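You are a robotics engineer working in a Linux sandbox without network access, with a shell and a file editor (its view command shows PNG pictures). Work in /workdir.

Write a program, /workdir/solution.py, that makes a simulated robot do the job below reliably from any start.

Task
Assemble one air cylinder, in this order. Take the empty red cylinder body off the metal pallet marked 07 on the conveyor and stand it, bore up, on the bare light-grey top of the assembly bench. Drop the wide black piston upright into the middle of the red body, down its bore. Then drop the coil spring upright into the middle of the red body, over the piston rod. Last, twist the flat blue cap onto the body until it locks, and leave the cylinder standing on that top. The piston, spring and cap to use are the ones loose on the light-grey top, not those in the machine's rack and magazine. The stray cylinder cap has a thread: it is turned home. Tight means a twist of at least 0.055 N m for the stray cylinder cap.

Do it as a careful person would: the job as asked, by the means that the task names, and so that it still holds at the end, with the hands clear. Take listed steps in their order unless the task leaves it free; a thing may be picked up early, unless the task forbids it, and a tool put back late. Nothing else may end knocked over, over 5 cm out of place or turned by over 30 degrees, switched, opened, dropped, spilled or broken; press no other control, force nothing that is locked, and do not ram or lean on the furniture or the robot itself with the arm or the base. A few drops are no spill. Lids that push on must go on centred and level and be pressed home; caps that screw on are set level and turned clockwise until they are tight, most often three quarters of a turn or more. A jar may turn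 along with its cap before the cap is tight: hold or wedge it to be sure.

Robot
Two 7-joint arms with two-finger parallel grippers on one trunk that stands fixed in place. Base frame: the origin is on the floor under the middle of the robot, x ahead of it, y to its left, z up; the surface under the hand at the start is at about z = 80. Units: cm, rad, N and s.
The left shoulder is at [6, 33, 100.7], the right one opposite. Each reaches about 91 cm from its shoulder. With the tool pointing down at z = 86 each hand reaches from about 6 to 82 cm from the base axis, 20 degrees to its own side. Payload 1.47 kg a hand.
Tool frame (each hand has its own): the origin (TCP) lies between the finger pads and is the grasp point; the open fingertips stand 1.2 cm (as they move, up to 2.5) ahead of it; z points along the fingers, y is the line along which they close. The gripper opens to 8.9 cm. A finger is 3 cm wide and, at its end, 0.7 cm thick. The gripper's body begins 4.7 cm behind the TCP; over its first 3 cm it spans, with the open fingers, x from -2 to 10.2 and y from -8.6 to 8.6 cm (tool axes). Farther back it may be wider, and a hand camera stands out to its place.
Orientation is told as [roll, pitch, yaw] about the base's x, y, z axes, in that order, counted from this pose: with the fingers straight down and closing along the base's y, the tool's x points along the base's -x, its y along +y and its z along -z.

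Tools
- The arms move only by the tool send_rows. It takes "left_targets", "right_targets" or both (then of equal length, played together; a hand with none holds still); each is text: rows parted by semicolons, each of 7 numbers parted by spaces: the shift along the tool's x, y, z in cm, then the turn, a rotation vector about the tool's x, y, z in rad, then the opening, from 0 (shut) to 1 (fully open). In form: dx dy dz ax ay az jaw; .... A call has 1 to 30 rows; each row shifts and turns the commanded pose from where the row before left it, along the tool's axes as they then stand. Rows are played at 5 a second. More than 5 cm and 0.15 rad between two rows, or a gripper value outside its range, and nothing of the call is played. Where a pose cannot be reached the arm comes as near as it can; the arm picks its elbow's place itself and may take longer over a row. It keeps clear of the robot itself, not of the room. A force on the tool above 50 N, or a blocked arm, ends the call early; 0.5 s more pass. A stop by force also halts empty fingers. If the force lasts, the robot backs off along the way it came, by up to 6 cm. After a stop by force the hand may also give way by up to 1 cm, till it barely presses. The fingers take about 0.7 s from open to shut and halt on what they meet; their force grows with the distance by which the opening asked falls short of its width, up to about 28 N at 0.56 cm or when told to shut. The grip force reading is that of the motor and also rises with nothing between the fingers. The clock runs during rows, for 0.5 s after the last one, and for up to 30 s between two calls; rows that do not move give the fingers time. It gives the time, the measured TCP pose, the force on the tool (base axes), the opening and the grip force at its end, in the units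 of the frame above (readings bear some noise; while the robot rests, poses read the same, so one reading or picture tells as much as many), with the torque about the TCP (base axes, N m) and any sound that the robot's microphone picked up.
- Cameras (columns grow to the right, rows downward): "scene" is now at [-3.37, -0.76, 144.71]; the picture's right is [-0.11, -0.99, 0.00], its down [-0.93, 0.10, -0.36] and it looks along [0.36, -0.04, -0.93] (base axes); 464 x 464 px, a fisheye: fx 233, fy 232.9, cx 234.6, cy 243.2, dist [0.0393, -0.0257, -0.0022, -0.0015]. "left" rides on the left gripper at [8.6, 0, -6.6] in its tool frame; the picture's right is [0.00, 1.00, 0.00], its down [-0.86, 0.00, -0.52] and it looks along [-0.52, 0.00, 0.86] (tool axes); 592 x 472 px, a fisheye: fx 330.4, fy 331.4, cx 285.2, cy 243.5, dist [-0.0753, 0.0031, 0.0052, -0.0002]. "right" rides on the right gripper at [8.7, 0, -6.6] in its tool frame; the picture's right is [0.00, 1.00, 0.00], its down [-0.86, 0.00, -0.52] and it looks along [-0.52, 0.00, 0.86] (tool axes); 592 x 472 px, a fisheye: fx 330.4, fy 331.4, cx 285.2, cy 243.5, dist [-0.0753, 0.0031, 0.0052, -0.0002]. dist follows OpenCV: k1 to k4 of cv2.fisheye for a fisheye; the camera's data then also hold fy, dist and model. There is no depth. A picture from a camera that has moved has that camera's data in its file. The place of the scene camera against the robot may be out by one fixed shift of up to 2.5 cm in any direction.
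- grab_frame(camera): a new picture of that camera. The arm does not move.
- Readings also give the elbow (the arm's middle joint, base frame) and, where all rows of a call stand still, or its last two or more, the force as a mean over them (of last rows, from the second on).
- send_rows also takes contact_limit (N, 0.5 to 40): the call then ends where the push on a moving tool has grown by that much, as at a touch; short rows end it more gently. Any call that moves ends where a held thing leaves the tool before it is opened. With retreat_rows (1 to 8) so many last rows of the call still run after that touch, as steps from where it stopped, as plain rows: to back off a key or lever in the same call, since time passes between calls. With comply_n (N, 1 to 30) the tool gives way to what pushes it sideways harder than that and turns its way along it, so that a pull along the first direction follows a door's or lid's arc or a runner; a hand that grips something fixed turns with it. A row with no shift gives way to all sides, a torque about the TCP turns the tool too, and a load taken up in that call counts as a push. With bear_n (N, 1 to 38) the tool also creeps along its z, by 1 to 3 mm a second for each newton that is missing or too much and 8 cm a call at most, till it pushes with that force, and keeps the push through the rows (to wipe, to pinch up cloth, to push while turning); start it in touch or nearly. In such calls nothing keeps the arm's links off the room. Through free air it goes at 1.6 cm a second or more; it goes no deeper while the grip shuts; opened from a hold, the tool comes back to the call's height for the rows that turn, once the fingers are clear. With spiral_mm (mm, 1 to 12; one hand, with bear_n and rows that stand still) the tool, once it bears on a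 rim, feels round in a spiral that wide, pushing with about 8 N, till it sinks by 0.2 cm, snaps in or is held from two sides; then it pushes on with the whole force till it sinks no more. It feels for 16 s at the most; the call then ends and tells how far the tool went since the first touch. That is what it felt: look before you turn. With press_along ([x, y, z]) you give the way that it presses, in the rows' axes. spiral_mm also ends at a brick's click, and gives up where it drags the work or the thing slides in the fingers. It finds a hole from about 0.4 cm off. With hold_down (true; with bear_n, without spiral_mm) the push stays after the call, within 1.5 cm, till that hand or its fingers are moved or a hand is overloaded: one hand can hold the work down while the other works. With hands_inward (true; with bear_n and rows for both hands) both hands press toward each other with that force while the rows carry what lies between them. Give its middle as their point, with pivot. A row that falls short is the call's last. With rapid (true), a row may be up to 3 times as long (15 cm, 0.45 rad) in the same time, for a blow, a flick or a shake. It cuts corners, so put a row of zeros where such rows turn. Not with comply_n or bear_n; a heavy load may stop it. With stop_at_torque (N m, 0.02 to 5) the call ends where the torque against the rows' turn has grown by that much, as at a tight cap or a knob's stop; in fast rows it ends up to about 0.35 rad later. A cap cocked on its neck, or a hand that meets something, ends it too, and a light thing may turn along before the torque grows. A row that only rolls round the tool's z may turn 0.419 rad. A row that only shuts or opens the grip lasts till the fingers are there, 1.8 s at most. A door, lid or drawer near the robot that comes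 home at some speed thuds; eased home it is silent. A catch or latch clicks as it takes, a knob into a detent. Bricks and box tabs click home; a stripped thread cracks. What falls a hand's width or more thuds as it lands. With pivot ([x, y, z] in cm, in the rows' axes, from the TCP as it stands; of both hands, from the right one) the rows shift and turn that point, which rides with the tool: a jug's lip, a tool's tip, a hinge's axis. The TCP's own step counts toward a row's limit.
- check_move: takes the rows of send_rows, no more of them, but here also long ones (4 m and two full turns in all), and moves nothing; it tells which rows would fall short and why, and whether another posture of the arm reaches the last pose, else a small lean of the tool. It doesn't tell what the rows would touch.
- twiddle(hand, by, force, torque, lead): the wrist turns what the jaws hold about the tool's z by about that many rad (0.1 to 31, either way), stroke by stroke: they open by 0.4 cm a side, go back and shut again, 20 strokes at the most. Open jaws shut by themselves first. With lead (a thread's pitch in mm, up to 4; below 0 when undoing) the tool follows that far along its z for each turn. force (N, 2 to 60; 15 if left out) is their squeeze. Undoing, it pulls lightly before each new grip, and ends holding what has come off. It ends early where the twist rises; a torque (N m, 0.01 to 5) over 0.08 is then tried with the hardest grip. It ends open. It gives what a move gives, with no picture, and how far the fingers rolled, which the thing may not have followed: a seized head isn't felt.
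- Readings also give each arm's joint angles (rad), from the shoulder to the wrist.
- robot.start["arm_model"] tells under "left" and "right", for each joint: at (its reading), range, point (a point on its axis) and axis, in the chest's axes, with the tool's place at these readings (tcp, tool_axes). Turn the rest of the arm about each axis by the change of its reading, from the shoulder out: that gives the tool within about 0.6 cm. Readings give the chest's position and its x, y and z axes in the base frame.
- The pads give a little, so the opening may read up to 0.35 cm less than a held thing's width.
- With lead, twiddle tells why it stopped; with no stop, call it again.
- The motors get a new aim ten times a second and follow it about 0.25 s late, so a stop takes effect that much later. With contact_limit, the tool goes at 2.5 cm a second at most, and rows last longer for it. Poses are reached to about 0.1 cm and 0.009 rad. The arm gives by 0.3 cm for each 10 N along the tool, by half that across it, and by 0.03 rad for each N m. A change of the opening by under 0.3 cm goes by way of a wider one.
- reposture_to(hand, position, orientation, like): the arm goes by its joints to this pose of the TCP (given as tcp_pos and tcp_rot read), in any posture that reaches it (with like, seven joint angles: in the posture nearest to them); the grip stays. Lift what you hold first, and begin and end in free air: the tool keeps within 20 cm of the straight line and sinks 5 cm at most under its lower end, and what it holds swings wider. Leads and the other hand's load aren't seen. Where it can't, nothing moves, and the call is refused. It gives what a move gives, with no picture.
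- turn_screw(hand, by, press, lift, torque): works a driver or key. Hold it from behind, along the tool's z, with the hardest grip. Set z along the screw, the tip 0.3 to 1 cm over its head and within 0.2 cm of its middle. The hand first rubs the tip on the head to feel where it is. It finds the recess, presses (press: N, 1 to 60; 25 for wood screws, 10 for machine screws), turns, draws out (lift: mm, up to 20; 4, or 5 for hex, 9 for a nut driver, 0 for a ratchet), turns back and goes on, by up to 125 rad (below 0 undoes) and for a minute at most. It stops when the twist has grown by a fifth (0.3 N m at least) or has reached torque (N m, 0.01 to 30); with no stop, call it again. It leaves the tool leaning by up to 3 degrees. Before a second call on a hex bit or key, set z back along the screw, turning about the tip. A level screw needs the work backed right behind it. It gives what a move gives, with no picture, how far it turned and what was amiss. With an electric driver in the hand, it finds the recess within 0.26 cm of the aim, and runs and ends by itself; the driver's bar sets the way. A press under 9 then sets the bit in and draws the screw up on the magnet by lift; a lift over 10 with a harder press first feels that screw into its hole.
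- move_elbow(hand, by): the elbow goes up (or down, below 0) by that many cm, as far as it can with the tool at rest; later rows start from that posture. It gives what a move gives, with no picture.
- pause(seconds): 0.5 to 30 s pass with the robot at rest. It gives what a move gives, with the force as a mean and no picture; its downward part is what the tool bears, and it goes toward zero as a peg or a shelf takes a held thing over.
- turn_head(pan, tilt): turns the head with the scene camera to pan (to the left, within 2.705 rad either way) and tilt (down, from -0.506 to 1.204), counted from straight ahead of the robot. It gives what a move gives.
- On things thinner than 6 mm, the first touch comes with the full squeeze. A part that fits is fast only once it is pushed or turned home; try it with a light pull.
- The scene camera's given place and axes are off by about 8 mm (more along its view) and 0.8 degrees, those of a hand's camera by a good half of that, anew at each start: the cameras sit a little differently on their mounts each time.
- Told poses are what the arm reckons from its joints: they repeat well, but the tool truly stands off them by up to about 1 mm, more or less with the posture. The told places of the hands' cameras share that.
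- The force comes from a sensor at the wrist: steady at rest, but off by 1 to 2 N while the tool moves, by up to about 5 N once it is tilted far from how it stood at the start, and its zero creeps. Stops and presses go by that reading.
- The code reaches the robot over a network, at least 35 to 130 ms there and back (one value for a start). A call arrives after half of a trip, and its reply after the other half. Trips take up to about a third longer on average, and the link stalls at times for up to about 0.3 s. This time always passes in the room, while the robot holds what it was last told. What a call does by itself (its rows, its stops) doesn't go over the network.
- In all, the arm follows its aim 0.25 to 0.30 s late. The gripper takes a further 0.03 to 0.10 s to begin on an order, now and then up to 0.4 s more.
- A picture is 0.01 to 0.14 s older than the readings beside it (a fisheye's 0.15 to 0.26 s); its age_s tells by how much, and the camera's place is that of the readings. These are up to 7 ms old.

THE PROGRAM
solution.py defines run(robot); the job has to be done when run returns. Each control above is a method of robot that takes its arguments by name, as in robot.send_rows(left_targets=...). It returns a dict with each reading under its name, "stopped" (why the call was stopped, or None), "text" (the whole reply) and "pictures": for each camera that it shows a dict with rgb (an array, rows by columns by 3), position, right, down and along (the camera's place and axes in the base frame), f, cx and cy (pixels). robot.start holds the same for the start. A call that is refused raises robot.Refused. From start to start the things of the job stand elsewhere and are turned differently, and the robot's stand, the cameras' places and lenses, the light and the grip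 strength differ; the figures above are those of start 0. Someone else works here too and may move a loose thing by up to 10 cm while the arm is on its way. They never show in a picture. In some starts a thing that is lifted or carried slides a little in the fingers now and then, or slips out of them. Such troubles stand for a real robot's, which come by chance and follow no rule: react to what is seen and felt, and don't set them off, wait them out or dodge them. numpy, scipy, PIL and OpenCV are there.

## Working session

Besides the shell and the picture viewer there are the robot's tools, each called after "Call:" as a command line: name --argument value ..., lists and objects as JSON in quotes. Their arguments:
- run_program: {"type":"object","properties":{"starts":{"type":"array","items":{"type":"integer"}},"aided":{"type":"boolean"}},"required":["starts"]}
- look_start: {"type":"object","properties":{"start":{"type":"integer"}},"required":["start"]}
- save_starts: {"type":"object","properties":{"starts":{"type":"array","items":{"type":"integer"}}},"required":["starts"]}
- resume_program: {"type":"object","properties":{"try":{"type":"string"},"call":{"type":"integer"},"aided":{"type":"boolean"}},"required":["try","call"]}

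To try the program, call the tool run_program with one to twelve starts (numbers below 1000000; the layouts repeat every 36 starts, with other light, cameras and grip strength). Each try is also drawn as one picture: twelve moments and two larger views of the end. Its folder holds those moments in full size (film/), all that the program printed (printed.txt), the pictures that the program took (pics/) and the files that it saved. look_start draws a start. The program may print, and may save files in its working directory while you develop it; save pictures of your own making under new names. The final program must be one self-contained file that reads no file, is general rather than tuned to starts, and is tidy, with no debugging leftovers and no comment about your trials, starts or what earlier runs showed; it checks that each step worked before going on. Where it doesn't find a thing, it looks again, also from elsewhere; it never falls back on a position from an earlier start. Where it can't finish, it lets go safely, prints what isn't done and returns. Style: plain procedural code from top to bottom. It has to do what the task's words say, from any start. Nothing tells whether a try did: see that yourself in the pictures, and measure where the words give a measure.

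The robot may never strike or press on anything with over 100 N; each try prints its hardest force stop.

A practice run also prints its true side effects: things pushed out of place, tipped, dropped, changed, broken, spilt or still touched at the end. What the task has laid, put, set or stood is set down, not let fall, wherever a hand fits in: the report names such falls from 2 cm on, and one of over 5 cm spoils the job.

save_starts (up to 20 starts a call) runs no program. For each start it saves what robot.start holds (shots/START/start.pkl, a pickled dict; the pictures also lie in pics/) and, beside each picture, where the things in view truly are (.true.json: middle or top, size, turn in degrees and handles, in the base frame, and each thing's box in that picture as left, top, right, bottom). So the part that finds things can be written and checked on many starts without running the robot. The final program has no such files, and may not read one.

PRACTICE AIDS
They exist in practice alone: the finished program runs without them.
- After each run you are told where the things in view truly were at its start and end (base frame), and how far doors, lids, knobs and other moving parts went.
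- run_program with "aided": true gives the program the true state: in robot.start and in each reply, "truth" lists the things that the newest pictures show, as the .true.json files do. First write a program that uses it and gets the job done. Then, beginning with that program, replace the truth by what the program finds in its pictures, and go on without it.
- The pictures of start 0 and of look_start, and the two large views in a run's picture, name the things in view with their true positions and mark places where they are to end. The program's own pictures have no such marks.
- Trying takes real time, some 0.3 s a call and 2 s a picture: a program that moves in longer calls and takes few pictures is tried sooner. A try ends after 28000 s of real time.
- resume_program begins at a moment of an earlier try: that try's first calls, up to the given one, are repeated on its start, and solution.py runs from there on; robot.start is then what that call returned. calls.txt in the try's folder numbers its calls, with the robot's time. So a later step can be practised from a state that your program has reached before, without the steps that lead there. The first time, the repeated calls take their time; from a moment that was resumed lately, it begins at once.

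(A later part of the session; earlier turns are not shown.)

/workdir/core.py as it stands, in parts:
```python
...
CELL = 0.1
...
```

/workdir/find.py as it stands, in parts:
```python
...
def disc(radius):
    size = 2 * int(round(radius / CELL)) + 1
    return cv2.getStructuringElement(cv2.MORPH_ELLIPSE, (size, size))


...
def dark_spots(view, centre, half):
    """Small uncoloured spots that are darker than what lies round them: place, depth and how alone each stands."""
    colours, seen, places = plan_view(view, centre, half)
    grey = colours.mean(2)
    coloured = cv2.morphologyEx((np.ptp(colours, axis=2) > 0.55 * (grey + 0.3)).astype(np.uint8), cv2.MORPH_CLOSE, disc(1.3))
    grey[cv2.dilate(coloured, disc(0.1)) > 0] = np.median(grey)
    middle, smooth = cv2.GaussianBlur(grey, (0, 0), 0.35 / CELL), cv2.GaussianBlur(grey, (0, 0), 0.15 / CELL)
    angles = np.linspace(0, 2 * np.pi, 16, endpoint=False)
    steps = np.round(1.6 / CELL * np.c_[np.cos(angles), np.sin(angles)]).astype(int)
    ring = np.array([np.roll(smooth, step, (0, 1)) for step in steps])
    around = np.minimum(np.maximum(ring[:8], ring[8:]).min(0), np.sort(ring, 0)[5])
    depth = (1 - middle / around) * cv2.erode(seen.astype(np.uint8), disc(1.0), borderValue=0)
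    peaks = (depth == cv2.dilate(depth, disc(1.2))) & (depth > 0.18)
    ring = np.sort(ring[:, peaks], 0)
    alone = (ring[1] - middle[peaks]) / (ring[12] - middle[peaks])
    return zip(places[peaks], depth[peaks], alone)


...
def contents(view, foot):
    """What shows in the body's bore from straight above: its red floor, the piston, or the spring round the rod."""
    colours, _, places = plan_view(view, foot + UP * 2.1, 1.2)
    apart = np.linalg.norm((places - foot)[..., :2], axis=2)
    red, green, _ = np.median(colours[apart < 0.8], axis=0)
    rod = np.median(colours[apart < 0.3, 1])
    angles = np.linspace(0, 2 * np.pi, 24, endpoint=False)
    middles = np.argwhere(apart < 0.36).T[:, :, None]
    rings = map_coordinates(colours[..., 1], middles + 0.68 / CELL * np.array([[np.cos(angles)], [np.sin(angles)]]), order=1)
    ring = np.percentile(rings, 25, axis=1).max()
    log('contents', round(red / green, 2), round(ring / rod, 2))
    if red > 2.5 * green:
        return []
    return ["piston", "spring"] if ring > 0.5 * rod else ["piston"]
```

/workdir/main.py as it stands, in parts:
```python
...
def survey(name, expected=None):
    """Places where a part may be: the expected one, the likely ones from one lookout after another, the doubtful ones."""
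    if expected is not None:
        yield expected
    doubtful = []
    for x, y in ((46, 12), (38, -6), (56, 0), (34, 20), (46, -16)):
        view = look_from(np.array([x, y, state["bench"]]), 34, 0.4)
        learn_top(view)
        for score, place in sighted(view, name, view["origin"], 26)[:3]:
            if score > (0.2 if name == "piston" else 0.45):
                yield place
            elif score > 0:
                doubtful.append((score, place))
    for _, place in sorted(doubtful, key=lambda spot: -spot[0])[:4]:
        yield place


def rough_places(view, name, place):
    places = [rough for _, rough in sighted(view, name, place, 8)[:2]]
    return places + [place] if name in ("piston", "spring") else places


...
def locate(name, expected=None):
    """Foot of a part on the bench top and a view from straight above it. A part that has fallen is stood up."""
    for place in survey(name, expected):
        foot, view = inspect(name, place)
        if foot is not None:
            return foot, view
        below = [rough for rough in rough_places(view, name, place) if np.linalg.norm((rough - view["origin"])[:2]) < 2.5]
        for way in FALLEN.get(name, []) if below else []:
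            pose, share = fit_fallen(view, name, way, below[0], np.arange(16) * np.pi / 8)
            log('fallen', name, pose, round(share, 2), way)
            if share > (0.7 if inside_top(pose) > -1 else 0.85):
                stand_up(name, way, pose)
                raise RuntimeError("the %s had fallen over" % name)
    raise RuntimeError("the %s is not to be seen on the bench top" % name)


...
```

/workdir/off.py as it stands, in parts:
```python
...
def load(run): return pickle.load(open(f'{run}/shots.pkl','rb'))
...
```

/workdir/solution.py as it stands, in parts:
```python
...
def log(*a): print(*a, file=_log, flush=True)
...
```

```bash
cd /workdir && for f in t4 t5 t6 t7 t8 t9; do echo "== $f"; head -c 1500 $f.py; done; ls runs | head -60 | tr '\n' ' '
```

```text
== t4

def run(robot):
    state.update(robot=robot, reply=robot.start, jaw={'left': 1.0, 'right': 1.0}, mount={})
    h = 'left'
    set_posture('right', [30, -35, 115], facing(-1.57), [0, -.3, 0, 1.4, 0, 1.6, -1.5])
    set_posture(h, [40, 12, 104], facing(1.5), [0.5, 0, 0, 1.8, 0, 1.3, -1])
    c = true_foot('cap')
    R = facing(0)
    move(h, c + UP * 6 - 3 * R[:, 0], R, rest=0); look(h)
    state['reply'] = robot.pause(seconds=0.5); look(h)
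    state['reply'] = robot.pause(seconds=2); look(h)
    for d in [[.03, 0, 0]] * 6 + [[0, .03, 0]] * 6 + [[-.03, 0, 0]] * 4 + [[0, 0, .05]] * 4 + [[0, 0, .3]] * 4:
        play(h, [[*d, 0, 0, 0, 1.0], [0, 0, 0, 0, 0, 0, 1.0]]); look(h)
    for yaw, off, hz in ((0.5,7,6),(1.0,0,5),(1.5,4,5),(2.0, 3, 8), (1.4, 9, 6), (0.7, 5, 12), (0.0, 0, 5.5),(0.2,5,5),(2.5,0,10),(3.1,0,12)):
        R = facing(yaw); move(h, c + UP * hz - off * R[:, 0], R, rest=2); look(h)
== t5

def rel():
    T = {t['name'].split()[-1]: t for t in _last['truth']}
    print('      rel', (T['cap']['yaw'] - T['body']['yaw']) % 360, 'body', T['body']['yaw'], T['body']['centre'], T['cap']['centre'], T['cap']['foot_top_z'])
def run(robot):
    state.update(robot=robot, reply=robot.start, jaw={'left': 0.0, 'right': 1.0}, mount={}, seat={}, drift={})
    h = 'left'
    look(h); rel()
    def tw(a, n, N, T):
        play(h, [[0, 0, 0, 0, 0, a, 0]] * n, bear_n=N, stop_at_torque=T); print('   N', N, 'T', T); rel()
    play(h, [[0] * 7] * 3, bear_n=8); rel()
    for i in range(6): tw(0.03, 6, 8, 0.03)
    tw(0.03, 10, 8, 0.05); tw(0.03, 10, 8, 0.07)
    play(h, [[0] * 7] * 5, bear_n=20); rel()
    tw(0.03, 10, 20, 0.05); tw(0.03, 10, 20, 0.07); tw(0.03, 10, 20, 0.1); tw(0.03, 10, 20, 0.13)
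    play(h, [[0] * 7] * 5, bear_n=30); rel()
    tw(0.03, 10, 30, 0.1); tw(0.03, 10, 30, 0.15)
    shift(h, UP * 2, step=0.5); look(h); rel()
    shift(h, -UP * 3, step=0.15, contact_limit=3); rel()
== t6

def tw(h='left'):
    return float(-np.dot(reading(h, 'wrist_torque'), tool('left')[1][:, 2]))
def rel(tag=''):
    T = {t['name'].split()[-1]: t for t in _last['truth']}
    r = state['reply']
    print('R', tag, 'rel', (T['cap']['yaw'] - T['body']['yaw']) % 360, 'body', T['body']['yaw'], 'J7', r['left_joint angles'][6], 'TL %.3f TR %.3f' % (tw(), tw('right')), r['left_wrist_torque'], r['left_force'], r['stopped'] and r['stopped'][:30] or '', [k for k in r if 'sound' in k or 'hear' in k] or '')
def second(robot, foot_own):
    h = 'left'
    az = 0.9
    tilt = turn([-np.sin(az), np.cos(az), 0], 0.4)
    p, A = tool(h); b = p + A @ foot_own
    b = b + UP * 6
    shift(h, UP * 3, step=1)
    move(h, b - tilt @ A @ foot_own, tilt @ A, rest=1)
    R = tilt @ facing(np.pi + az, 1.57)
    tip = b + tilt @ (UP * 1.7 + np.array([np.cos(az), np.sin(az), 0]) * 0.8)
    P = tip - R @ np.array([1.5, 0, tip_reach(4)])
    state['reply'] = robot.reposture_to(hand='right', position=[float(v) for v in P - 8 * R[:, 2] + UP * 2], orientation=[float(v) for v in Rotation.from_matrix(R @ DOWNWARD).as_euler('xyz')])
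    move('right', P - 5 * R[:, 2], R, gap=6, contact_limit=5); move('right', P, R, contact_limit=5); move('right', gap=0, rest=2); look('right'); rel()
def run(robot):
    state.update(robot=robot, reply=robot.start, jaw={'left': 0.0, 'right': 1.0}, mount={}, seat={}, drift={})
    h = 'left'
    look(h); rel()
    play(h, [[0] * 7] * 3, bear_n=8); rel()
    play(h, [[0, 0, 0, 0, 0== t7

def rel(tag=''):
    T = {t['name'].split()[-1]: t for t in _last['truth']}
    r = state['reply']
    print(tag, 'rel', (T['cap']['yaw'] - T['body']['yaw']) % 360, 'body', T['body']['yaw'], T['body']['centre'], T['cap']['centre'], 'z', r['left_tcp_pos'][2], 'yaw', r['left_tcp_rot'][2], 'T', r['left_wrist_torque'][2], 'F', r['left_force'][2], r['stopped'] and r['stopped'][:17] or '', [k for k in r if 'sound' in k or 'hear' in k] or '')
def run(robot):
    state.update(robot=robot, reply=robot.start, jaw={'left': 0.0, 'right': 1.0}, mount={}, seat={}, drift={})
    h = 'left'
    state['reply'] = robot.pause(seconds=0.5)
    look(h); rel()
    play(h, [[0, 0, 0, 0, 0, ANGLE / 3, 0]] * 3); rel('turned')
    shift(h, -UP * 1.2, step=0.1, contact_limit=3); rel('touch')
    play(h, [[0] * 7] * 4, bear_n=8); rel('bear')
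    for i in range(3):
        play(h, [[0, 0, 0, 0, 0, 0.1, 0]] * 3, bear_n=8); rel('twist')
    move(h, gap=5); shift(h, UP * 1.0); move(h, gap=1.4); rel('up')
    shift(h, -UP * 1.5, step=0.1, contact_limit=3); rel('top')
    jaw = state['jaw'][h]
    play(h, [[0] * 6 + [jaw]] * 8, bear_n=25); rel('bear')
    for i in range(4):
        play(h, [[0, 0, 0, 0, 0, 0.02, jaw]] * 4, bear_n=25); rel('twist')
    play(h, [[0] * 6 + [jaw]] * 2 + [[0, 0, 0, 0, 0, -0.02, jaw]] * 1, bear_n=25); rel('back')
    play(h, [[0] * 6 + [jaw]] * 8 + [[0, 0, 0, 0, 0, 0.03, jaw]] * 12, bear_n=25, stop_at_torque=0.1); rel('stop')
    shift(h, UP * 3); rel('end')
== t8

def run(robot):
    state.update(robot=robot, reply=robot.start, jaw={'left': 1.0, 'right': 1.0}, mount={}, seat={}, drift={})
    h = 'left'
    R = facing(np.pi, 0.4)
    set_posture('right', [30, -38, 115], facing(-1.57), [0, -.3, 0, 1.4, 0, 1.6, -1.5])
    set_posture(h, [54, 30, 114], R, [0, .2, 0, 1.2, 0, 1.3, 0])
    move(h, rest=1); look(h)
    for p in ([42, 12, 106], [50, -2, 104], [36, -14, 104]):
        move(h, np.array(p, float), R, rest=1); look(h)
== t9
def run(robot):
    state.update(robot=robot, reply=robot.start, jaw={"left": 0.0, "right": 1.0}, mount={}, seat={}, drift={}, bench=79.964, hand="left", held=None)
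    own = np.array([0.673, 0, 3.776]); state["held"] = "piston", own
    def body():
        return [t["centre"] for t in _last["truth"] if "body" in t["name"]][0]
    for k, off in enumerate([None, (0.2, 0), (0, 0.2), (-0.2, -0.1), (0.15, -0.25), (-0.3, 0.1)]):
        if off:
            shift("left", UP * (2.8 - held_height()), step=0.5)
            carry(np.r_[np.array(body()[:2]) + off, 79.964 + 2.7], 1.2)
            touch("left", 1.8, 2.0)
        b = body(); h = held_height(); t0 = state["reply"]["time"]
        if h > 2.2:
            play("left", [[0] * 7] * 3, bear_n=5, spiral_mm=4)
        print(off, b, round(h, 2), "->", body(), round(held_height(), 2), round(state["reply"]["time"] - t0, 1), state["reply"]["text"].split("head pan")[-1].split("\n", 1)[1:], state["reply"]["stopped"])
002_start1 004_start1 005_start21 006_start9 007_start9 008_start9 009_start9 010_start9 011_start9 012_start9 013_start9 014_start10 014_start14 014_start15 014_start18 014_start23 014_start24 014_start26 014_start3 014_start35 014_start4 014_start5 014_start6 015_start15 015_start18 016_start14 016_start15 016_start18 016_start21 016_start24 016_start26 016_start3 016_start4 017_start1001 017_start1002 017_start1003 017_start1004 017_start1005 017_start1006 017_start1009 017_start1010 017_start1012 017_start1015 017_start1023 017_start1024 018_start1005 019_start1010 020_start1010 021_start1010 022_start1010 023_start1000 023_start1007 023_start1008 023_start1011 023_start1013 023_start1014 023_start1016 023_start1017 023_start1018 023_start1019 
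```

```bash
cd /workdir && for r in 007_start9 008_start9 009_start9 010_start9 011_start9 012_start9 013_start9; do echo "== $r"; grep -v "^  #" runs/$r/printed.txt | grep -i "rel" | cut -c1-140 | head -24; done; tail -n +22 t6.py | head -30
```

```text
== 007_start9
== 008_start9
== 009_start9
      rel 182.0 body -78.0 [40.0, 11.9, 81.2] [40.1, 11.9, 82.8] [82.4, 83.3]
      rel 182.0 body -78.0 [40.1, 11.9, 81.2] [40.1, 11.9, 82.5] [82.1, 83.0]
      rel 173.0 body -79.0 [40.2, 11.9, 81.2] [40.2, 11.9, 82.5] [82.1, 83.0]
      rel 164.0 body -80.0 [40.2, 11.9, 81.2] [40.2, 11.8, 82.5] [82.1, 82.9]
      rel 161.0 body -80.0 [40.2, 11.9, 81.2] [40.2, 11.9, 82.5] [82.1, 83.0]
      rel 159.0 body -82.0 [40.3, 11.8, 81.2] [40.3, 11.8, 82.5] [82.1, 83.0]
      rel 159.0 body -85.0 [40.4, 11.7, 81.2] [40.4, 11.7, 82.5] [82.1, 83.0]
      rel 157.0 body -86.0 [40.5, 11.7, 81.2] [40.5, 11.7, 82.5] [82.1, 83.0]
      rel 152.0 body -92.0 [40.7, 11.6, 81.2] [40.7, 11.6, 82.5] [82.1, 83.0]
      rel 147.0 body -105.0 [40.9, 11.5, 81.2] [40.9, 11.5, 82.5] [82.1, 82.9]
      rel 147.0 body -105.0 [40.9, 11.5, 81.2] [40.9, 11.5, 82.5] [82.1, 82.9]
      rel 147.0 body -105.0 [40.9, 11.4, 81.2] [40.9, 11.4, 82.5] [82.1, 82.9]
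      rel 147.0 body -109.0 [41.2, 11.3, 81.3] [41.2, 11.3, 82.5] [82.1, 82.9]
      rel 147.0 body -113.0 [41.5, 11.1, 81.3] [41.5, 11.1, 82.5] [82.1, 82.9]
      rel 147.0 body -125.0 [42.0, 10.9, 81.2] [42.0, 10.9, 82.5] [82.1, 82.9]
      rel 147.0 body -127.0 [42.0, 10.8, 81.2] [42.0, 10.8, 82.5] [82.1, 82.9]
      rel 147.0 body -128.0 [42.1, 10.8, 81.3] [42.1, 10.8, 82.5] [82.1, 82.9]
      rel 147.0 body -136.0 [42.5, 10.5, 81.3] [42.5, 10.5, 82.5] [82.1, 83.0]
      rel 147.0 body -136.0 [42.5, 10.5, 83.3] [42.5, 10.5, 84.5] [84.1, 85.0]
      rel 147.0 body -136.0 [42.5, 10.4, 81.3] [42.5, 10.4, 82.5] [82.1, 83.0]
== 010_start9
R rel 182.0 body -78.0 [40.0, 11.9, 81.2] [40.1, 11.9, 82.8] yaw -2.086 TL [0.03, 0.08, -0.01] TR [0.03, 0.03, -0.01] FL [0.3, 0.0, 1.1]
R rel 182.0 body -78.0 [40.1, 11.9, 81.2] [40.1, 11.9, 82.5] yaw -2.087 TL [0.05, 0.09, 0.0] TR [0.03, 0.03, 0.0] FL [-0.9, 0.6, 6.2]
R rel 170.0 body -79.0 [40.2, 11.9, 81.2] [40.2, 11.9, 82.5] yaw -2.323 TL [0.05, 0.05, 0.0] TR [0.0, -0.02, 0.0] FL [0.0, 0.7, 5.5]
R rel 170.0 body -79.0 [40.2, 11.9, 87.0] [40.2, 11.9, 88.3] yaw -2.325 TL [-0.01, 0.0, 0.0] TR [-0.01, -0.06, 0.0] FL [0.0, 0.1, -0.3]
R rel 170.0 body -79.0 [40.1, 11.9, 86.9] [40.2, 11.9, 88.2] yaw -2.325 TL [0.01, 0.03, -0.01] TR [-0.01, 0.04, -0.01] FL [0.2, 0.3, -0.5]
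R rel 168.0 body -79.0 [40.1, 11.9, 86.9] [40.1, 11.9, 88.2] yaw -2.356 TL [0.0, 0.04, 0.01] TR [-0.03, 0.05, 0.0] FL [0.6, -0.1, -0.8]
R rel 166.0 body -79.0 [40.1, 11.9, 86.9] [40.1, 11.9, 88.2] yaw -2.386 TL [0.04, -0.01, 0.02] TR [-0.03, 0.03, -0.01] FL [0.2, -0.9, -1.6]
R rel 165.0 body -79.0 [40.1, 11.9, 86.9] [40.2, 11.9, 88.2] yaw -2.41 TL [0.06, 0.06, 0.01] TR [-0.05, 0.04, -0.06] FL [0.5, -0.3, 0.4]
R rel 163.0 body -79.0 [40.1, 11.9, 87.0] [40.1, 11.9, 88.3] yaw -2.449 TL [0.04, 0.01, 0.02] TR [-0.05, -0.01, 0.05] FL [0.6, -1.5, -3.0]
R rel 161.0 body -79.0 [40.1, 11.9, 87.0] [40.1, 11.9, 88.2] yaw -2.473 TL [-0.19, 0.28, 0.05] TR [0.18, -0.17, -0.05] FL [1.1, -0.4, 0.0]
R rel 161.0 body -80.0 [40.1, 11.9, 87.0] [40.1, 11.9, 88.2] yaw -2.501 TL [-0.25, 0.3, 0.15] TR [0.2, -0.25, -0.13] FL [0.7, -0.1, 0.2]
R rel 158.0 body -79.0 [40.1, 11.9, 87.0] [40.1, 11.9, 88.3] yaw -2.532 TL [-0.26, 0.41, 0.11] TR [0.25, -0.3, -0.07] FL [1.2, 0.5, 0.1]
R rel 156.0 body -79.0 [40.1, 11.9, 87.0] [40.1, 11.9, 88.3] yaw -2.567 TL [-0.27, 0.34, 0.06] TR [0.32, -0.3, -0.04] FL [1.0, 0.9, 0.0]
R rel 155.0 body -80.0 [40.1, 11.9, 87.0] [40.1, 11.9, 88.2] yaw -2.595 TL [-0.25, 0.38, 0.17] TR [0.29, -0.36, -0.14] FL [1.3, 0.6, 0.4]
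R rel 153.0 body -79.0 [40.1, 11.9, 87.0] [40.1, 11.9, 88.2] yaw -2.626 TL [-0.19, 0.27, 0.02] TR [0.21, -0.27, -0.01] FL [0.7, 0.9, 0.5]
R rel 151.0 body -79.0 [40.1, 11.9, 87.0] [40.1, 11.9, 88.2] yaw -2.658 TL [-0.2, 0.32, 0.07] TR [0.23, -0.29, -0.06] FL [0.9, 0.7, -0.1]
R rel 149.0 body -79.0 [40.1, 11.9, 87.0] [40.1, 11.9, 88.2] yaw -2.683 TL [-0.28, 0.32, 0.08] TR [0.26, -0.31, -0.09] FL [0.9, 0.9, 0.1]
R rel 148.0 body -79.0 [40.1, 11.9, 86.9] [40.2, 11.9, 88.2] yaw -2.717 TL [-0.04, 0.17, 0.05] TR [-0.03, -0.03, -0.06] FL [0.6, 2.1, 3.0]
R rel 146.0 body -79.0 [40.1, 11.9, 86.9] [40.2, 12.0, 88.2] yaw -2.749 TL [0.1, 0.0, 0.09] TR [-0.09, 0.06, -0.15] FL [1.0, 0.9, 0.9]
R rel 147.0 body -80.0 [40.1, 11.9, 86.9] [40.2, 11.9, 88.2] yaw -2.775 TL [-0.19, 0.22, 0.06] TR [0.27, -0.22, -0.1] FL [1.7, 3.1, 1.3]
R rel 147.0 body -80.0 [40.2, 11.9, 86.9] [40.2, 12.0, 88.2] yaw -2.809 TL [0.02, 0.1, 0.12] TR [-0.01, 0.01, -0.16] FL [0.7, 1.8, 1.6]
R rel 147.0 body -80.0 [40.2, 11.9, 86.9] [40.2, 11.9, 88.2] yaw -2.84 TL [0.07, 0.01, 0.09] TR [0.06, 0.04, -0.08] FL [0.9, 1.5, 0.4]
R rel 146.0 body -79.0 [40.2, 11.9, 86.9] [40.3, 12.0, 88.2] yaw -2.867 TL [0.04, 0.07, 0.04] TR [0.01, 0.09, -0.06] FL [-0.3, 1.0, 0.5]
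R rel 146.0 body -79.0 [40.2, 12.0, 86.9] [40.3, 12.0, 88.2] yaw -2.898 TL [0.0, 0.03, 0.05] TR [0.0, 0.08, -0.07] FL [-0.3, 0.7, 0.1]
== 011_start9
R  rel 182.0 body -78.0 [40.1, 11.9, 82.8] yaw -2.086 TL [0.03, 0.08, -0.01] TR [0.03, 0.03, -0.01] FL [0.3, 0.0, 1.1] stopped in row 9 (lef
R  rel 182.0 body -78.0 [40.1, 11.9, 82.5] yaw -2.087 TL [0.06, 0.08, 0.0] TR [0.04, 0.06, -0.01] FL [-1.2, 0.7, 6.5] None None
R  rel 176.0 body -78.0 [40.1, 11.9, 82.5] yaw -2.206 TL [0.03, 0.01, 0.01] TR [0.0, 0.0, 0.0] FL [1.0, 0.0, 3.4] None None
R  rel 176.0 body -78.0 [40.1, 12.0, 92.3] yaw -2.206 TL [0.0, 0.0, -0.01] TR [0.02, -0.04, 0.0] FL [0.0, -0.1, 0.3] None None
R  rel 176.0 body -78.0 [40.1, 11.9, 92.3] yaw -2.206 TL [0.03, 0.05, 0.0] TR [-0.04, 0.01, 0.02] FL [0.3, -0.2, 0.0] None None
R on rel 176.0 body -81.0 [40.1, 11.9, 92.3] yaw -2.252 TL [0.0, 0.05, -0.01] TR [-0.03, 0.01, -0.02] FL [0.2, 0.0, 0.2] None None
R on rel 176.0 body -83.0 [40.1, 11.9, 92.3] yaw -2.292 TL [0.02, 0.04, -0.01] TR [-0.03, 0.0, -0.01] FL [0.2, -0.1, 0.0] None None
R on rel 176.0 body -86.0 [40.1, 11.9, 92.2] yaw -2.335 TL [-0.02, 0.02, -0.01] TR [-0.02, 0.0, -0.03] FL [0.1, 0.1, 0.0] None None
R on rel 176.0 body -88.0 [40.1, 12.0, 92.3] yaw -2.381 TL [0.02, 0.05, -0.01] TR [-0.04, 0.02, 0.01] FL [0.3, -0.2, -0.1] None None
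R on rel 176.0 body -91.0 [40.1, 12.0, 92.3] yaw -2.429 TL [0.02, 0.04, 0.0] TR [-0.04, 0.02, 0.01] FL [0.2, -0.2, 0.2] None None
R on rel 176.0 body -94.0 [40.1, 11.9, 92.3] yaw -2.477 TL [0.06, 0.02, -0.01] TR [-0.05, 0.03, -0.02] FL [0.1, -0.4, -0.1] None None
R on rel 176.0 body -96.0 [40.1, 11.9, 92.2] yaw -2.52 TL [0.07, 0.06, 0.0] TR [-0.04, 0.02, -0.03] FL [0.3, -0.5, 0.0] None None
R on rel 176.0 body -99.0 [40.1, 11.9, 92.3] yaw -2.564 TL [0.03, 0.0, -0.01] TR [-0.05, 0.02, -0.01] FL [-0.1, -0.3, -0.1] None None
R on rel 176.0 body -99.0 [40.1, 11.9, 92.3] yaw -2.572 TL [-0.02, 0.01, 0.0] TR [-0.04, 0.02, 0.01] FL [0.0, 0.1, 0.0] None None
R on rel 176.0 body -100.0 [40.1, 11.9, 92.3] yaw -2.581 TL [0.01, 0.07, -0.01] TR [-0.05, 0.04, 0.01] FL [0.4, 0.0, -0.1] None None
R on rel 176.0 body -100.0 [40.1, 11.9, 92.3] yaw -2.59 TL [0.02, 0.02, 0.0] TR [-0.06, 0.06, 0.02] FL [0.1, -0.2, 0.0] None None
R on rel 176.0 body -101.0 [40.1, 11.9, 92.3] yaw -2.599 TL [0.04, 0.07, 0.0] TR [-0.05, 0.02, 0.01] FL [0.3, -0.3, -0.1] None None
R on rel 176.0 body -101.0 [40.1, 11.9, 92.3] yaw -2.608 TL [0.04, 0.05, 0.0] TR [-0.05, 0.04, 0.03] FL [0.3, -0.3, -0.3] None None
R on rel 176.0 body -102.0 [40.1, 11.9, 92.3] yaw -2.616 TL [0.03, 0.05, 0.0] TR [-0.06, 0.04, 0.03] FL [0.3, -0.2, -0.2] None None
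R on rel 176.0 body -102.0 [40.1, 11.9, 92.3] yaw -2.625 TL [0.04, 0.04, 0.0] TR [-0.04, 0.02, 0.03] FL [0.2, -0.3, -0.1] None None
R on rel 176.0 body -103.0 [40.1, 11.9, 92.3] yaw -2.639 TL [0.04, 0.01, 0.01] TR [-0.04, 0.02, 0.02] FL [0.0, -0.3, -0.2] None None
R on rel 176.0 body -104.0 [40.1, 11.9, 92.3] yaw -2.648 TL [0.02, -0.03, 0.0] TR [-0.03, 0.01, 0.03] FL [-0.3, -0.2, 0.0] None None
R on rel 176.0 body -104.0 [40.0, 11.9, 92.3] yaw -2.656 TL [0.0, -0.01, 0.0] TR [-0.03, 0.02, 0.03] FL [-0.1, -0.1, -0.1] None None
R on rel 176.0 body -105.0 [40.0, 11.9, 92.2] yaw -2.665 TL [0.02, -0.01, 0.0] TR [-0.05, 0.03, 0.03] FL [-0.1, -0.2, 0.1] None None
== 012_start9
R  rel 182.0 body -78.0 J7 1.602 TL -0.010 TR -0.010 [0.03, 0.08, -0.01] [0.3, 0.0, 1.1] stopped in row 9 (left hand):  
R  rel 182.0 body -78.0 J7 1.604 TL -0.000 TR -0.000 [0.05, 0.09, 0.0] [-0.9, 0.6, 6.2]  
R  rel 177.0 body -79.0 J7 1.484 TL -0.000 TR -0.010 [0.05, 0.06, 0.0] [-0.7, 0.2, 4.9]  
R  rel 177.0 body -77.0 J7 1.03 TL 0.006 TR 0.063 [0.01, -0.05, 0.02] [0.4, -0.4, 0.2]  
R on rel 175.0 body -77.0 J7 0.986 TL 0.004 TR 0.031 [0.04, 0.01, -0.01] [0.8, -0.3, 0.0]  
R on rel 172.0 body -77.0 J7 0.932 TL -0.006 TR -0.003 [0.05, 0.03, -0.03] [1.1, -0.2, 0.1]  
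R on rel 169.0 body -77.0 J7 0.892 TL 0.010 TR 0.001 [0.04, -0.06, 0.02] [0.7, -0.4, 0.2]  
R on rel 167.0 body -77.0 J7 0.85 TL 0.016 TR 0.006 [0.09, 0.01, -0.01] [0.4, -0.8, 0.0]  
R on rel 164.0 body -77.0 J7 0.798 TL 0.027 TR -0.039 [0.11, 0.06, -0.02] [0.8, -0.6, 0.0]  
R on rel 161.0 body -77.0 J7 0.759 TL 0.032 TR -0.009 [0.03, 0.02, 0.02] [0.1, -0.3, -0.2]  
R on rel 159.0 body -77.0 J7 0.714 TL 0.029 TR -0.001 [0.03, 0.04, 0.01] [0.4, -0.4, 0.2]  
R on rel 156.0 body -77.0 J7 0.665 TL 0.037 TR -0.048 [0.09, 0.02, 0.01] [0.8, -0.3, -0.1]  
R on rel 155.0 body -77.0 J7 0.658 TL 0.034 TR 0.008 [0.0, -0.01, 0.04] [0.4, -0.2, -0.2]  
R on rel 155.0 body -77.0 J7 0.651 TL 0.046 TR -0.023 [-0.01, 0.1, 0.02] [0.6, 0.0, -0.2]  
R on rel 154.0 body -77.0 J7 0.637 TL 0.048 TR -0.035 [0.11, 0.07, 0.0] [0.4, -0.4, -0.1]  
R on rel 154.0 body -77.0 J7 0.632 TL 0.033 TR -0.019 [0.01, 0.04, 0.02] [0.5, -0.1, -0.2]  
R on rel 153.0 body -77.0 J7 0.625 TL 0.049 TR -0.008 [0.04, 0.07, 0.02] [0.1, -0.2, 0.3]  
R on rel 153.0 body -77.0 J7 0.611 TL 0.047 TR -0.048 [0.08, 0.03, 0.02] [0.1, -0.1, 0.3]  
R on rel 152.0 body -77.0 J7 0.606 TL 0.046 TR -0.026 [0.05, 0.02, 0.03] [-0.3, -0.1, 0.2]  
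R on rel 152.0 body -77.0 J7 0.592 TL 0.034 TR -0.038 [0.09, 0.04, 0.0] [0.1, -0.1, 0.0]  
R on rel 151.0 body -77.0 J7 0.586 TL 0.053 TR -0.024 [0.04, 0.02, 0.04] [0.3, -0.1, 0.1]  
R on rel 151.0 body -77.0 J7 0.581 TL 0.048 TR -0.032 [-0.03, 0.03, 0.05] [-0.1, 0.3, 0.2]  
R on rel 150.0 body -77.0 J7 0.567 TL 0.056 TR 0.001 [0.09, 0.02, 0.03] [0.1, 0.0, 0.3]  
R on rel 149.0 body -77.0 J7 0.562 TL 0.041 TR -0.046 [0.12, 0.07, -0.01] [0.1, -0.6, 0.0]  
== 013_start9
 rel 182.0 body -78.0 [40.0, 12.0, 81.2] [40.1, 11.9, 83.4] z 85.81 yaw -2.087 T 0.0 F 0.2  
turned rel 143.0 body -78.0 [40.0, 12.0, 81.2] [40.1, 11.9, 83.4] z 85.81 yaw -2.782 T 0.01 F 0.1  
touch rel 142.0 body -78.0 [40.0, 12.0, 81.2] [40.1, 11.9, 82.8] z 85.31 yaw -2.787 T 0.0 F 0.8 stopped in row 9  
bear rel 143.0 body -79.0 [40.1, 11.9, 81.2] [40.1, 11.9, 82.5] z 84.99 yaw -2.789 T 0.0 F 7.0  
twist rel 126.0 body -79.0 [40.2, 11.9, 81.2] [40.2, 11.9, 82.5] z 84.97 yaw -3.081 T 0.0 F 6.7  
twist rel 116.0 body -86.0 [40.3, 11.8, 81.2] [40.3, 11.8, 82.5] z 84.95 yaw 2.902 T 0.01 F 7.1  
twist rel 107.0 body -94.0 [40.3, 11.8, 81.2] [40.3, 11.8, 82.5] z 84.94 yaw 2.599 T 0.01 F 8.2  
up rel 107.0 body -94.0 [40.2, 11.8, 81.2] [40.2, 11.8, 82.5] z 85.54 yaw 2.599 T -0.01 F 0.4  
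top rel 107.0 body -94.0 [40.2, 11.8, 81.2] [40.2, 11.8, 82.5] z 85.52 yaw 2.599 T -0.01 F 0.8 stopped in row 2  
bear rel 107.0 body -94.0 [40.6, 11.6, 81.2] [40.6, 11.6, 82.5] z 85.47 yaw 2.599 T 0.0 F 23.8  
twist rel 107.0 body -99.0 [40.7, 11.5, 81.2] [40.7, 11.5, 82.5] z 85.47 yaw 2.52 T 0.02 F 24.7  
twist rel 107.0 body -103.0 [40.7, 11.4, 81.2] [40.7, 11.5, 82.5] z 85.47 yaw 2.442 T 0.04 F 23.8  
twist rel 107.0 body -108.0 [40.8, 11.4, 81.2] [40.8, 11.4, 82.5] z 85.47 yaw 2.36 T 0.02 F 23.4  
twist rel 106.0 body -112.0 [40.7, 11.4, 81.2] [40.7, 11.4, 82.5] z 85.47 yaw 2.28 T 0.02 F 24.9  
back rel 107.0 body -112.0 [40.8, 11.4, 81.2] [40.7, 11.4, 82.5] z 85.47 yaw 2.292 T -0.01 F 24.6  
stop rel 107.0 body -113.0 [40.7, 11.4, 81.2] [40.7, 11.4, 82.5] z 85.53 yaw 2.273 T 0.0 F 2.4 stopped in row 11 
end rel 107.0 body -113.0 [40.6, 11.4, 81.2] [40.6, 11.4, 82.5] z 88.43 yaw 2.273 T 0.0 F 0.0  
    state.update(robot=robot, reply=robot.start, jaw={'left': 0.0, 'right': 1.0}, mount={}, seat={}, drift={})
    h = 'left'
    look(h); rel()
    play(h, [[0] * 7] * 3, bear_n=8); rel()
    play(h, [[0, 0, 0, 0, 0, 0.06, 0]] * 2, bear_n=5); rel()
    shift(h, UP * 1, step=1); p, A = tool(h)
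    second(robot, A.T @ (true_foot('body') - p))
    if reading('right', 'finger_gap') < 3: return
    for i in range(60):
        play(h, [[0, 0, 0, 0, 0, 0.045 if i < 8 else 0.009, 0]] + [[0] * 7] * 1); rel('on')
        if abs(tw()) > 0.15: break
    for i in range(24):
        play(h, [[0, 0, 0, 0, 0, -0.009, 0]] + [[0] * 7] * 1); rel('off')
    for i in range(12): print()
```

```bash
cd /workdir && cat > rel.py <<'E'
import pickle,glob,sys
for d in sorted(sum((glob.glob('runs/%s*'%p) for p in sys.argv[1:]),[])):
    try: S=pickle.load(open(d+'/shots.pkl','rb'))
    except Exception as e: print(d,e); continue
    def rel(s):
        T={t['name'].split()[-1]:t for t in s['truth'] or [] if 'stray' in t['name'] or 'wide-bore' in t['name']}
        return (T['cap']['yaw']-T['body']['yaw'])%360 if len(T)==2 else None
    i=[k for k,s in enumerate(S) if s['tag']=='hover' and s['held'] and s['held'][0]=='cap']
    if not i: print(d[5:],'no cap'); continue
    r0=rel(S[i[-1]])
    print(d[5:], [None if r0 is None or rel(s) is None else (r0-rel(s))%360 for s in S[i[-1]+1:]], end=' | ')
E
python3 rel.py 023 026 027
```

```text
023_start1000 [36.0, 36.0, 36.0] | 023_start1007 [37.0, 37.0, 37.0] | 023_start1008 [36.0, 36.0, 36.0] | 023_start1011 [36.0, 36.0, 37.0] | 023_start1013 [32.0, 32.0, 36.0] | 023_start1014 [35.0, 35.0, 35.0] | 023_start1016 no cap
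023_start1017 [35.0, 35.0, 36.0] | 023_start1018 [35.0, 35.0, 35.0] | 023_start1019 [35.0, 35.0, 35.0] | 023_start1020 [36.0, 36.0, 36.0] | 023_start1021 [36.0, 36.0, 35.0] | 026_start1016 [35.0, 35.0, 36.0] | 026_start1022 [35.0, 35.0, 35.0] | 026_start1025 [36.0, 36.0, 37.0] | 026_start1026 no cap
026_start1027 [36.0, 36.0, 37.0] | 026_start1028 [37.0, 37.0, 37.0] | 026_start1029 [35.0, 35.0, 35.0] | 026_start1030 [36.0, 36.0, 36.0] | 026_start1031 [37.0, 37.0, 37.0] | 026_start1032 [37.0, 37.0, 37.0] | 026_start1033 [34.0, 34.0, 37.0] | 026_start1034 [34.0, 34.0, 35.0] | 027_start1026 [36.0, 36.0, 36.0] | 027_start1035 [36.0, 36.0, 35.0] | 027_start1036 [37.0, 37.0, 36.0] | 027_start1037 [35.0, 35.0, 35.0] | 027_start1038 [36.0, 36.0, 35.0] | 027_start1039 [36.0, 36.0, 36.0] | 027_start1040 [36.0, 36.0, 36.0] | 027_start1041 [36.0, 36.0, 36.0] | 027_start1042 [36.0, 36.0, 36.0] | 027_start1043 [36.0, 36.0, 36.0] | 027_start1044 [37.0, 37.0, 37.0] | 027_start1045 [36.0, 36.0, 36.0] | 
```

```bash
cd /workdir && cat > final.sh <<'E'
cat core.py find.py main.py | grep -v "^ *log(" > solution.py && python3 -m py_compile solution.py && python3 lint.py solution.py
E
cat > lint.py <<'E'
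import ast,sys,builtins
src=open(sys.argv[1]).read(); T=ast.parse(src)
top={}
for n in T.body:
    if isinstance(n,(ast.FunctionDef,)): top[n.name]=n
    elif isinstance(n,ast.Assign):
        for t in n.targets: top[t.id]=n
    elif isinstance(n,(ast.Import,ast.ImportFrom)):
        for a in n.names: top[a.asname or a.name]=n
loads={n.id for n in ast.walk(T) if isinstance(n,ast.Name) and isinstance(n.ctx,ast.Load)}
print('unused top:',[k for k in top if k not in loads and k!='run'])
for f in T.body:
    if isinstance(f,ast.FunctionDef):
        st={n.id for n in ast.walk(f) if isinstance(n,ast.Name) and isinstance(n.ctx,ast.Store)}|{a.arg for a in ast.walk(f) if isinstance(a,ast.arg)}|{n.name for n in ast.walk(f) if isinstance(n,(ast.FunctionDef,ast.ExceptHandler)) and n is not f and n.name}
        ld={n.id for n in ast.walk(f) if isinstance(n,ast.Name) and isinstance(n.ctx,ast.Load)}
        u=st-ld-{'_'}; und=ld-st-set(top)-set(dir(builtins))
        if u or und: print(f.name,'unused',u,'undefined',und)
print('long lines',[i+1 for i,l in enumerate(src.split('\n')) if len(l)>120], 'lines',src.count('\n'))
E
sh final.sh; grep -n "log(" solution.py
```

```text
unused top: []
long lines [362, 432, 451, 491] lines 785
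326:    return gaussian_gradient_magnitude(np.log(colours.mean(2)), 1.5) / CELL
```

```bash
cd /workdir && python3 - <<'E'
s=open('find.py').read()
s=s.replace('''    coloured = cv2.morphologyEx((np.ptp(colours, axis=2) > 0.55 * (grey + 0.3)).astype(np.uint8), cv2.MORPH_CLOSE, disc(1.3))
    grey[cv2.dilate(coloured, disc(0.1)) > 0] = np.median(grey)
''','''    coloured = (np.ptp(colours, axis=2) > 0.55 * (grey + 0.3)).astype(np.uint8)
    grey[cv2.dilate(cv2.morphologyEx(coloured, cv2.MORPH_CLOSE, disc(1.3)), disc(0.1)) > 0] = np.median(grey)
''')
s=s.replace('''    rings = map_coordinates(colours[..., 1], middles + 0.68 / CELL * np.array([[np.cos(angles)], [np.sin(angles)]]), order=1)
    ring = np.percentile(rings, 25, axis=1).max()
''','''    circles = middles + 0.68 / CELL * np.array([[np.cos(angles)], [np.sin(angles)]])
    ring = np.percentile(map_coordinates(colours[..., 1], circles, order=1), 25, axis=1).max()
''')
open('find.py','w').write(s)
s=open('main.py').read()
s=s.replace('''"""Places where a part may be: the expected one, the likely ones from one lookout after another, the doubtful ones."""''','''"""Places where a part may be: the expected one, likely ones from one lookout after another, doubtful ones."""''')
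s=s.replace('''        below = [rough for rough in rough_places(view, name, place) if np.linalg.norm((rough - view["origin"])[:2]) < 2.5]
''','''        below = [at for at in rough_places(view, name, place) if np.linalg.norm((at - view["origin"])[:2]) < 2.5]
''')
open('main.py','w').write(s)
E
sh final.sh
```

```text
unused top: []
long lines [] lines 785
```

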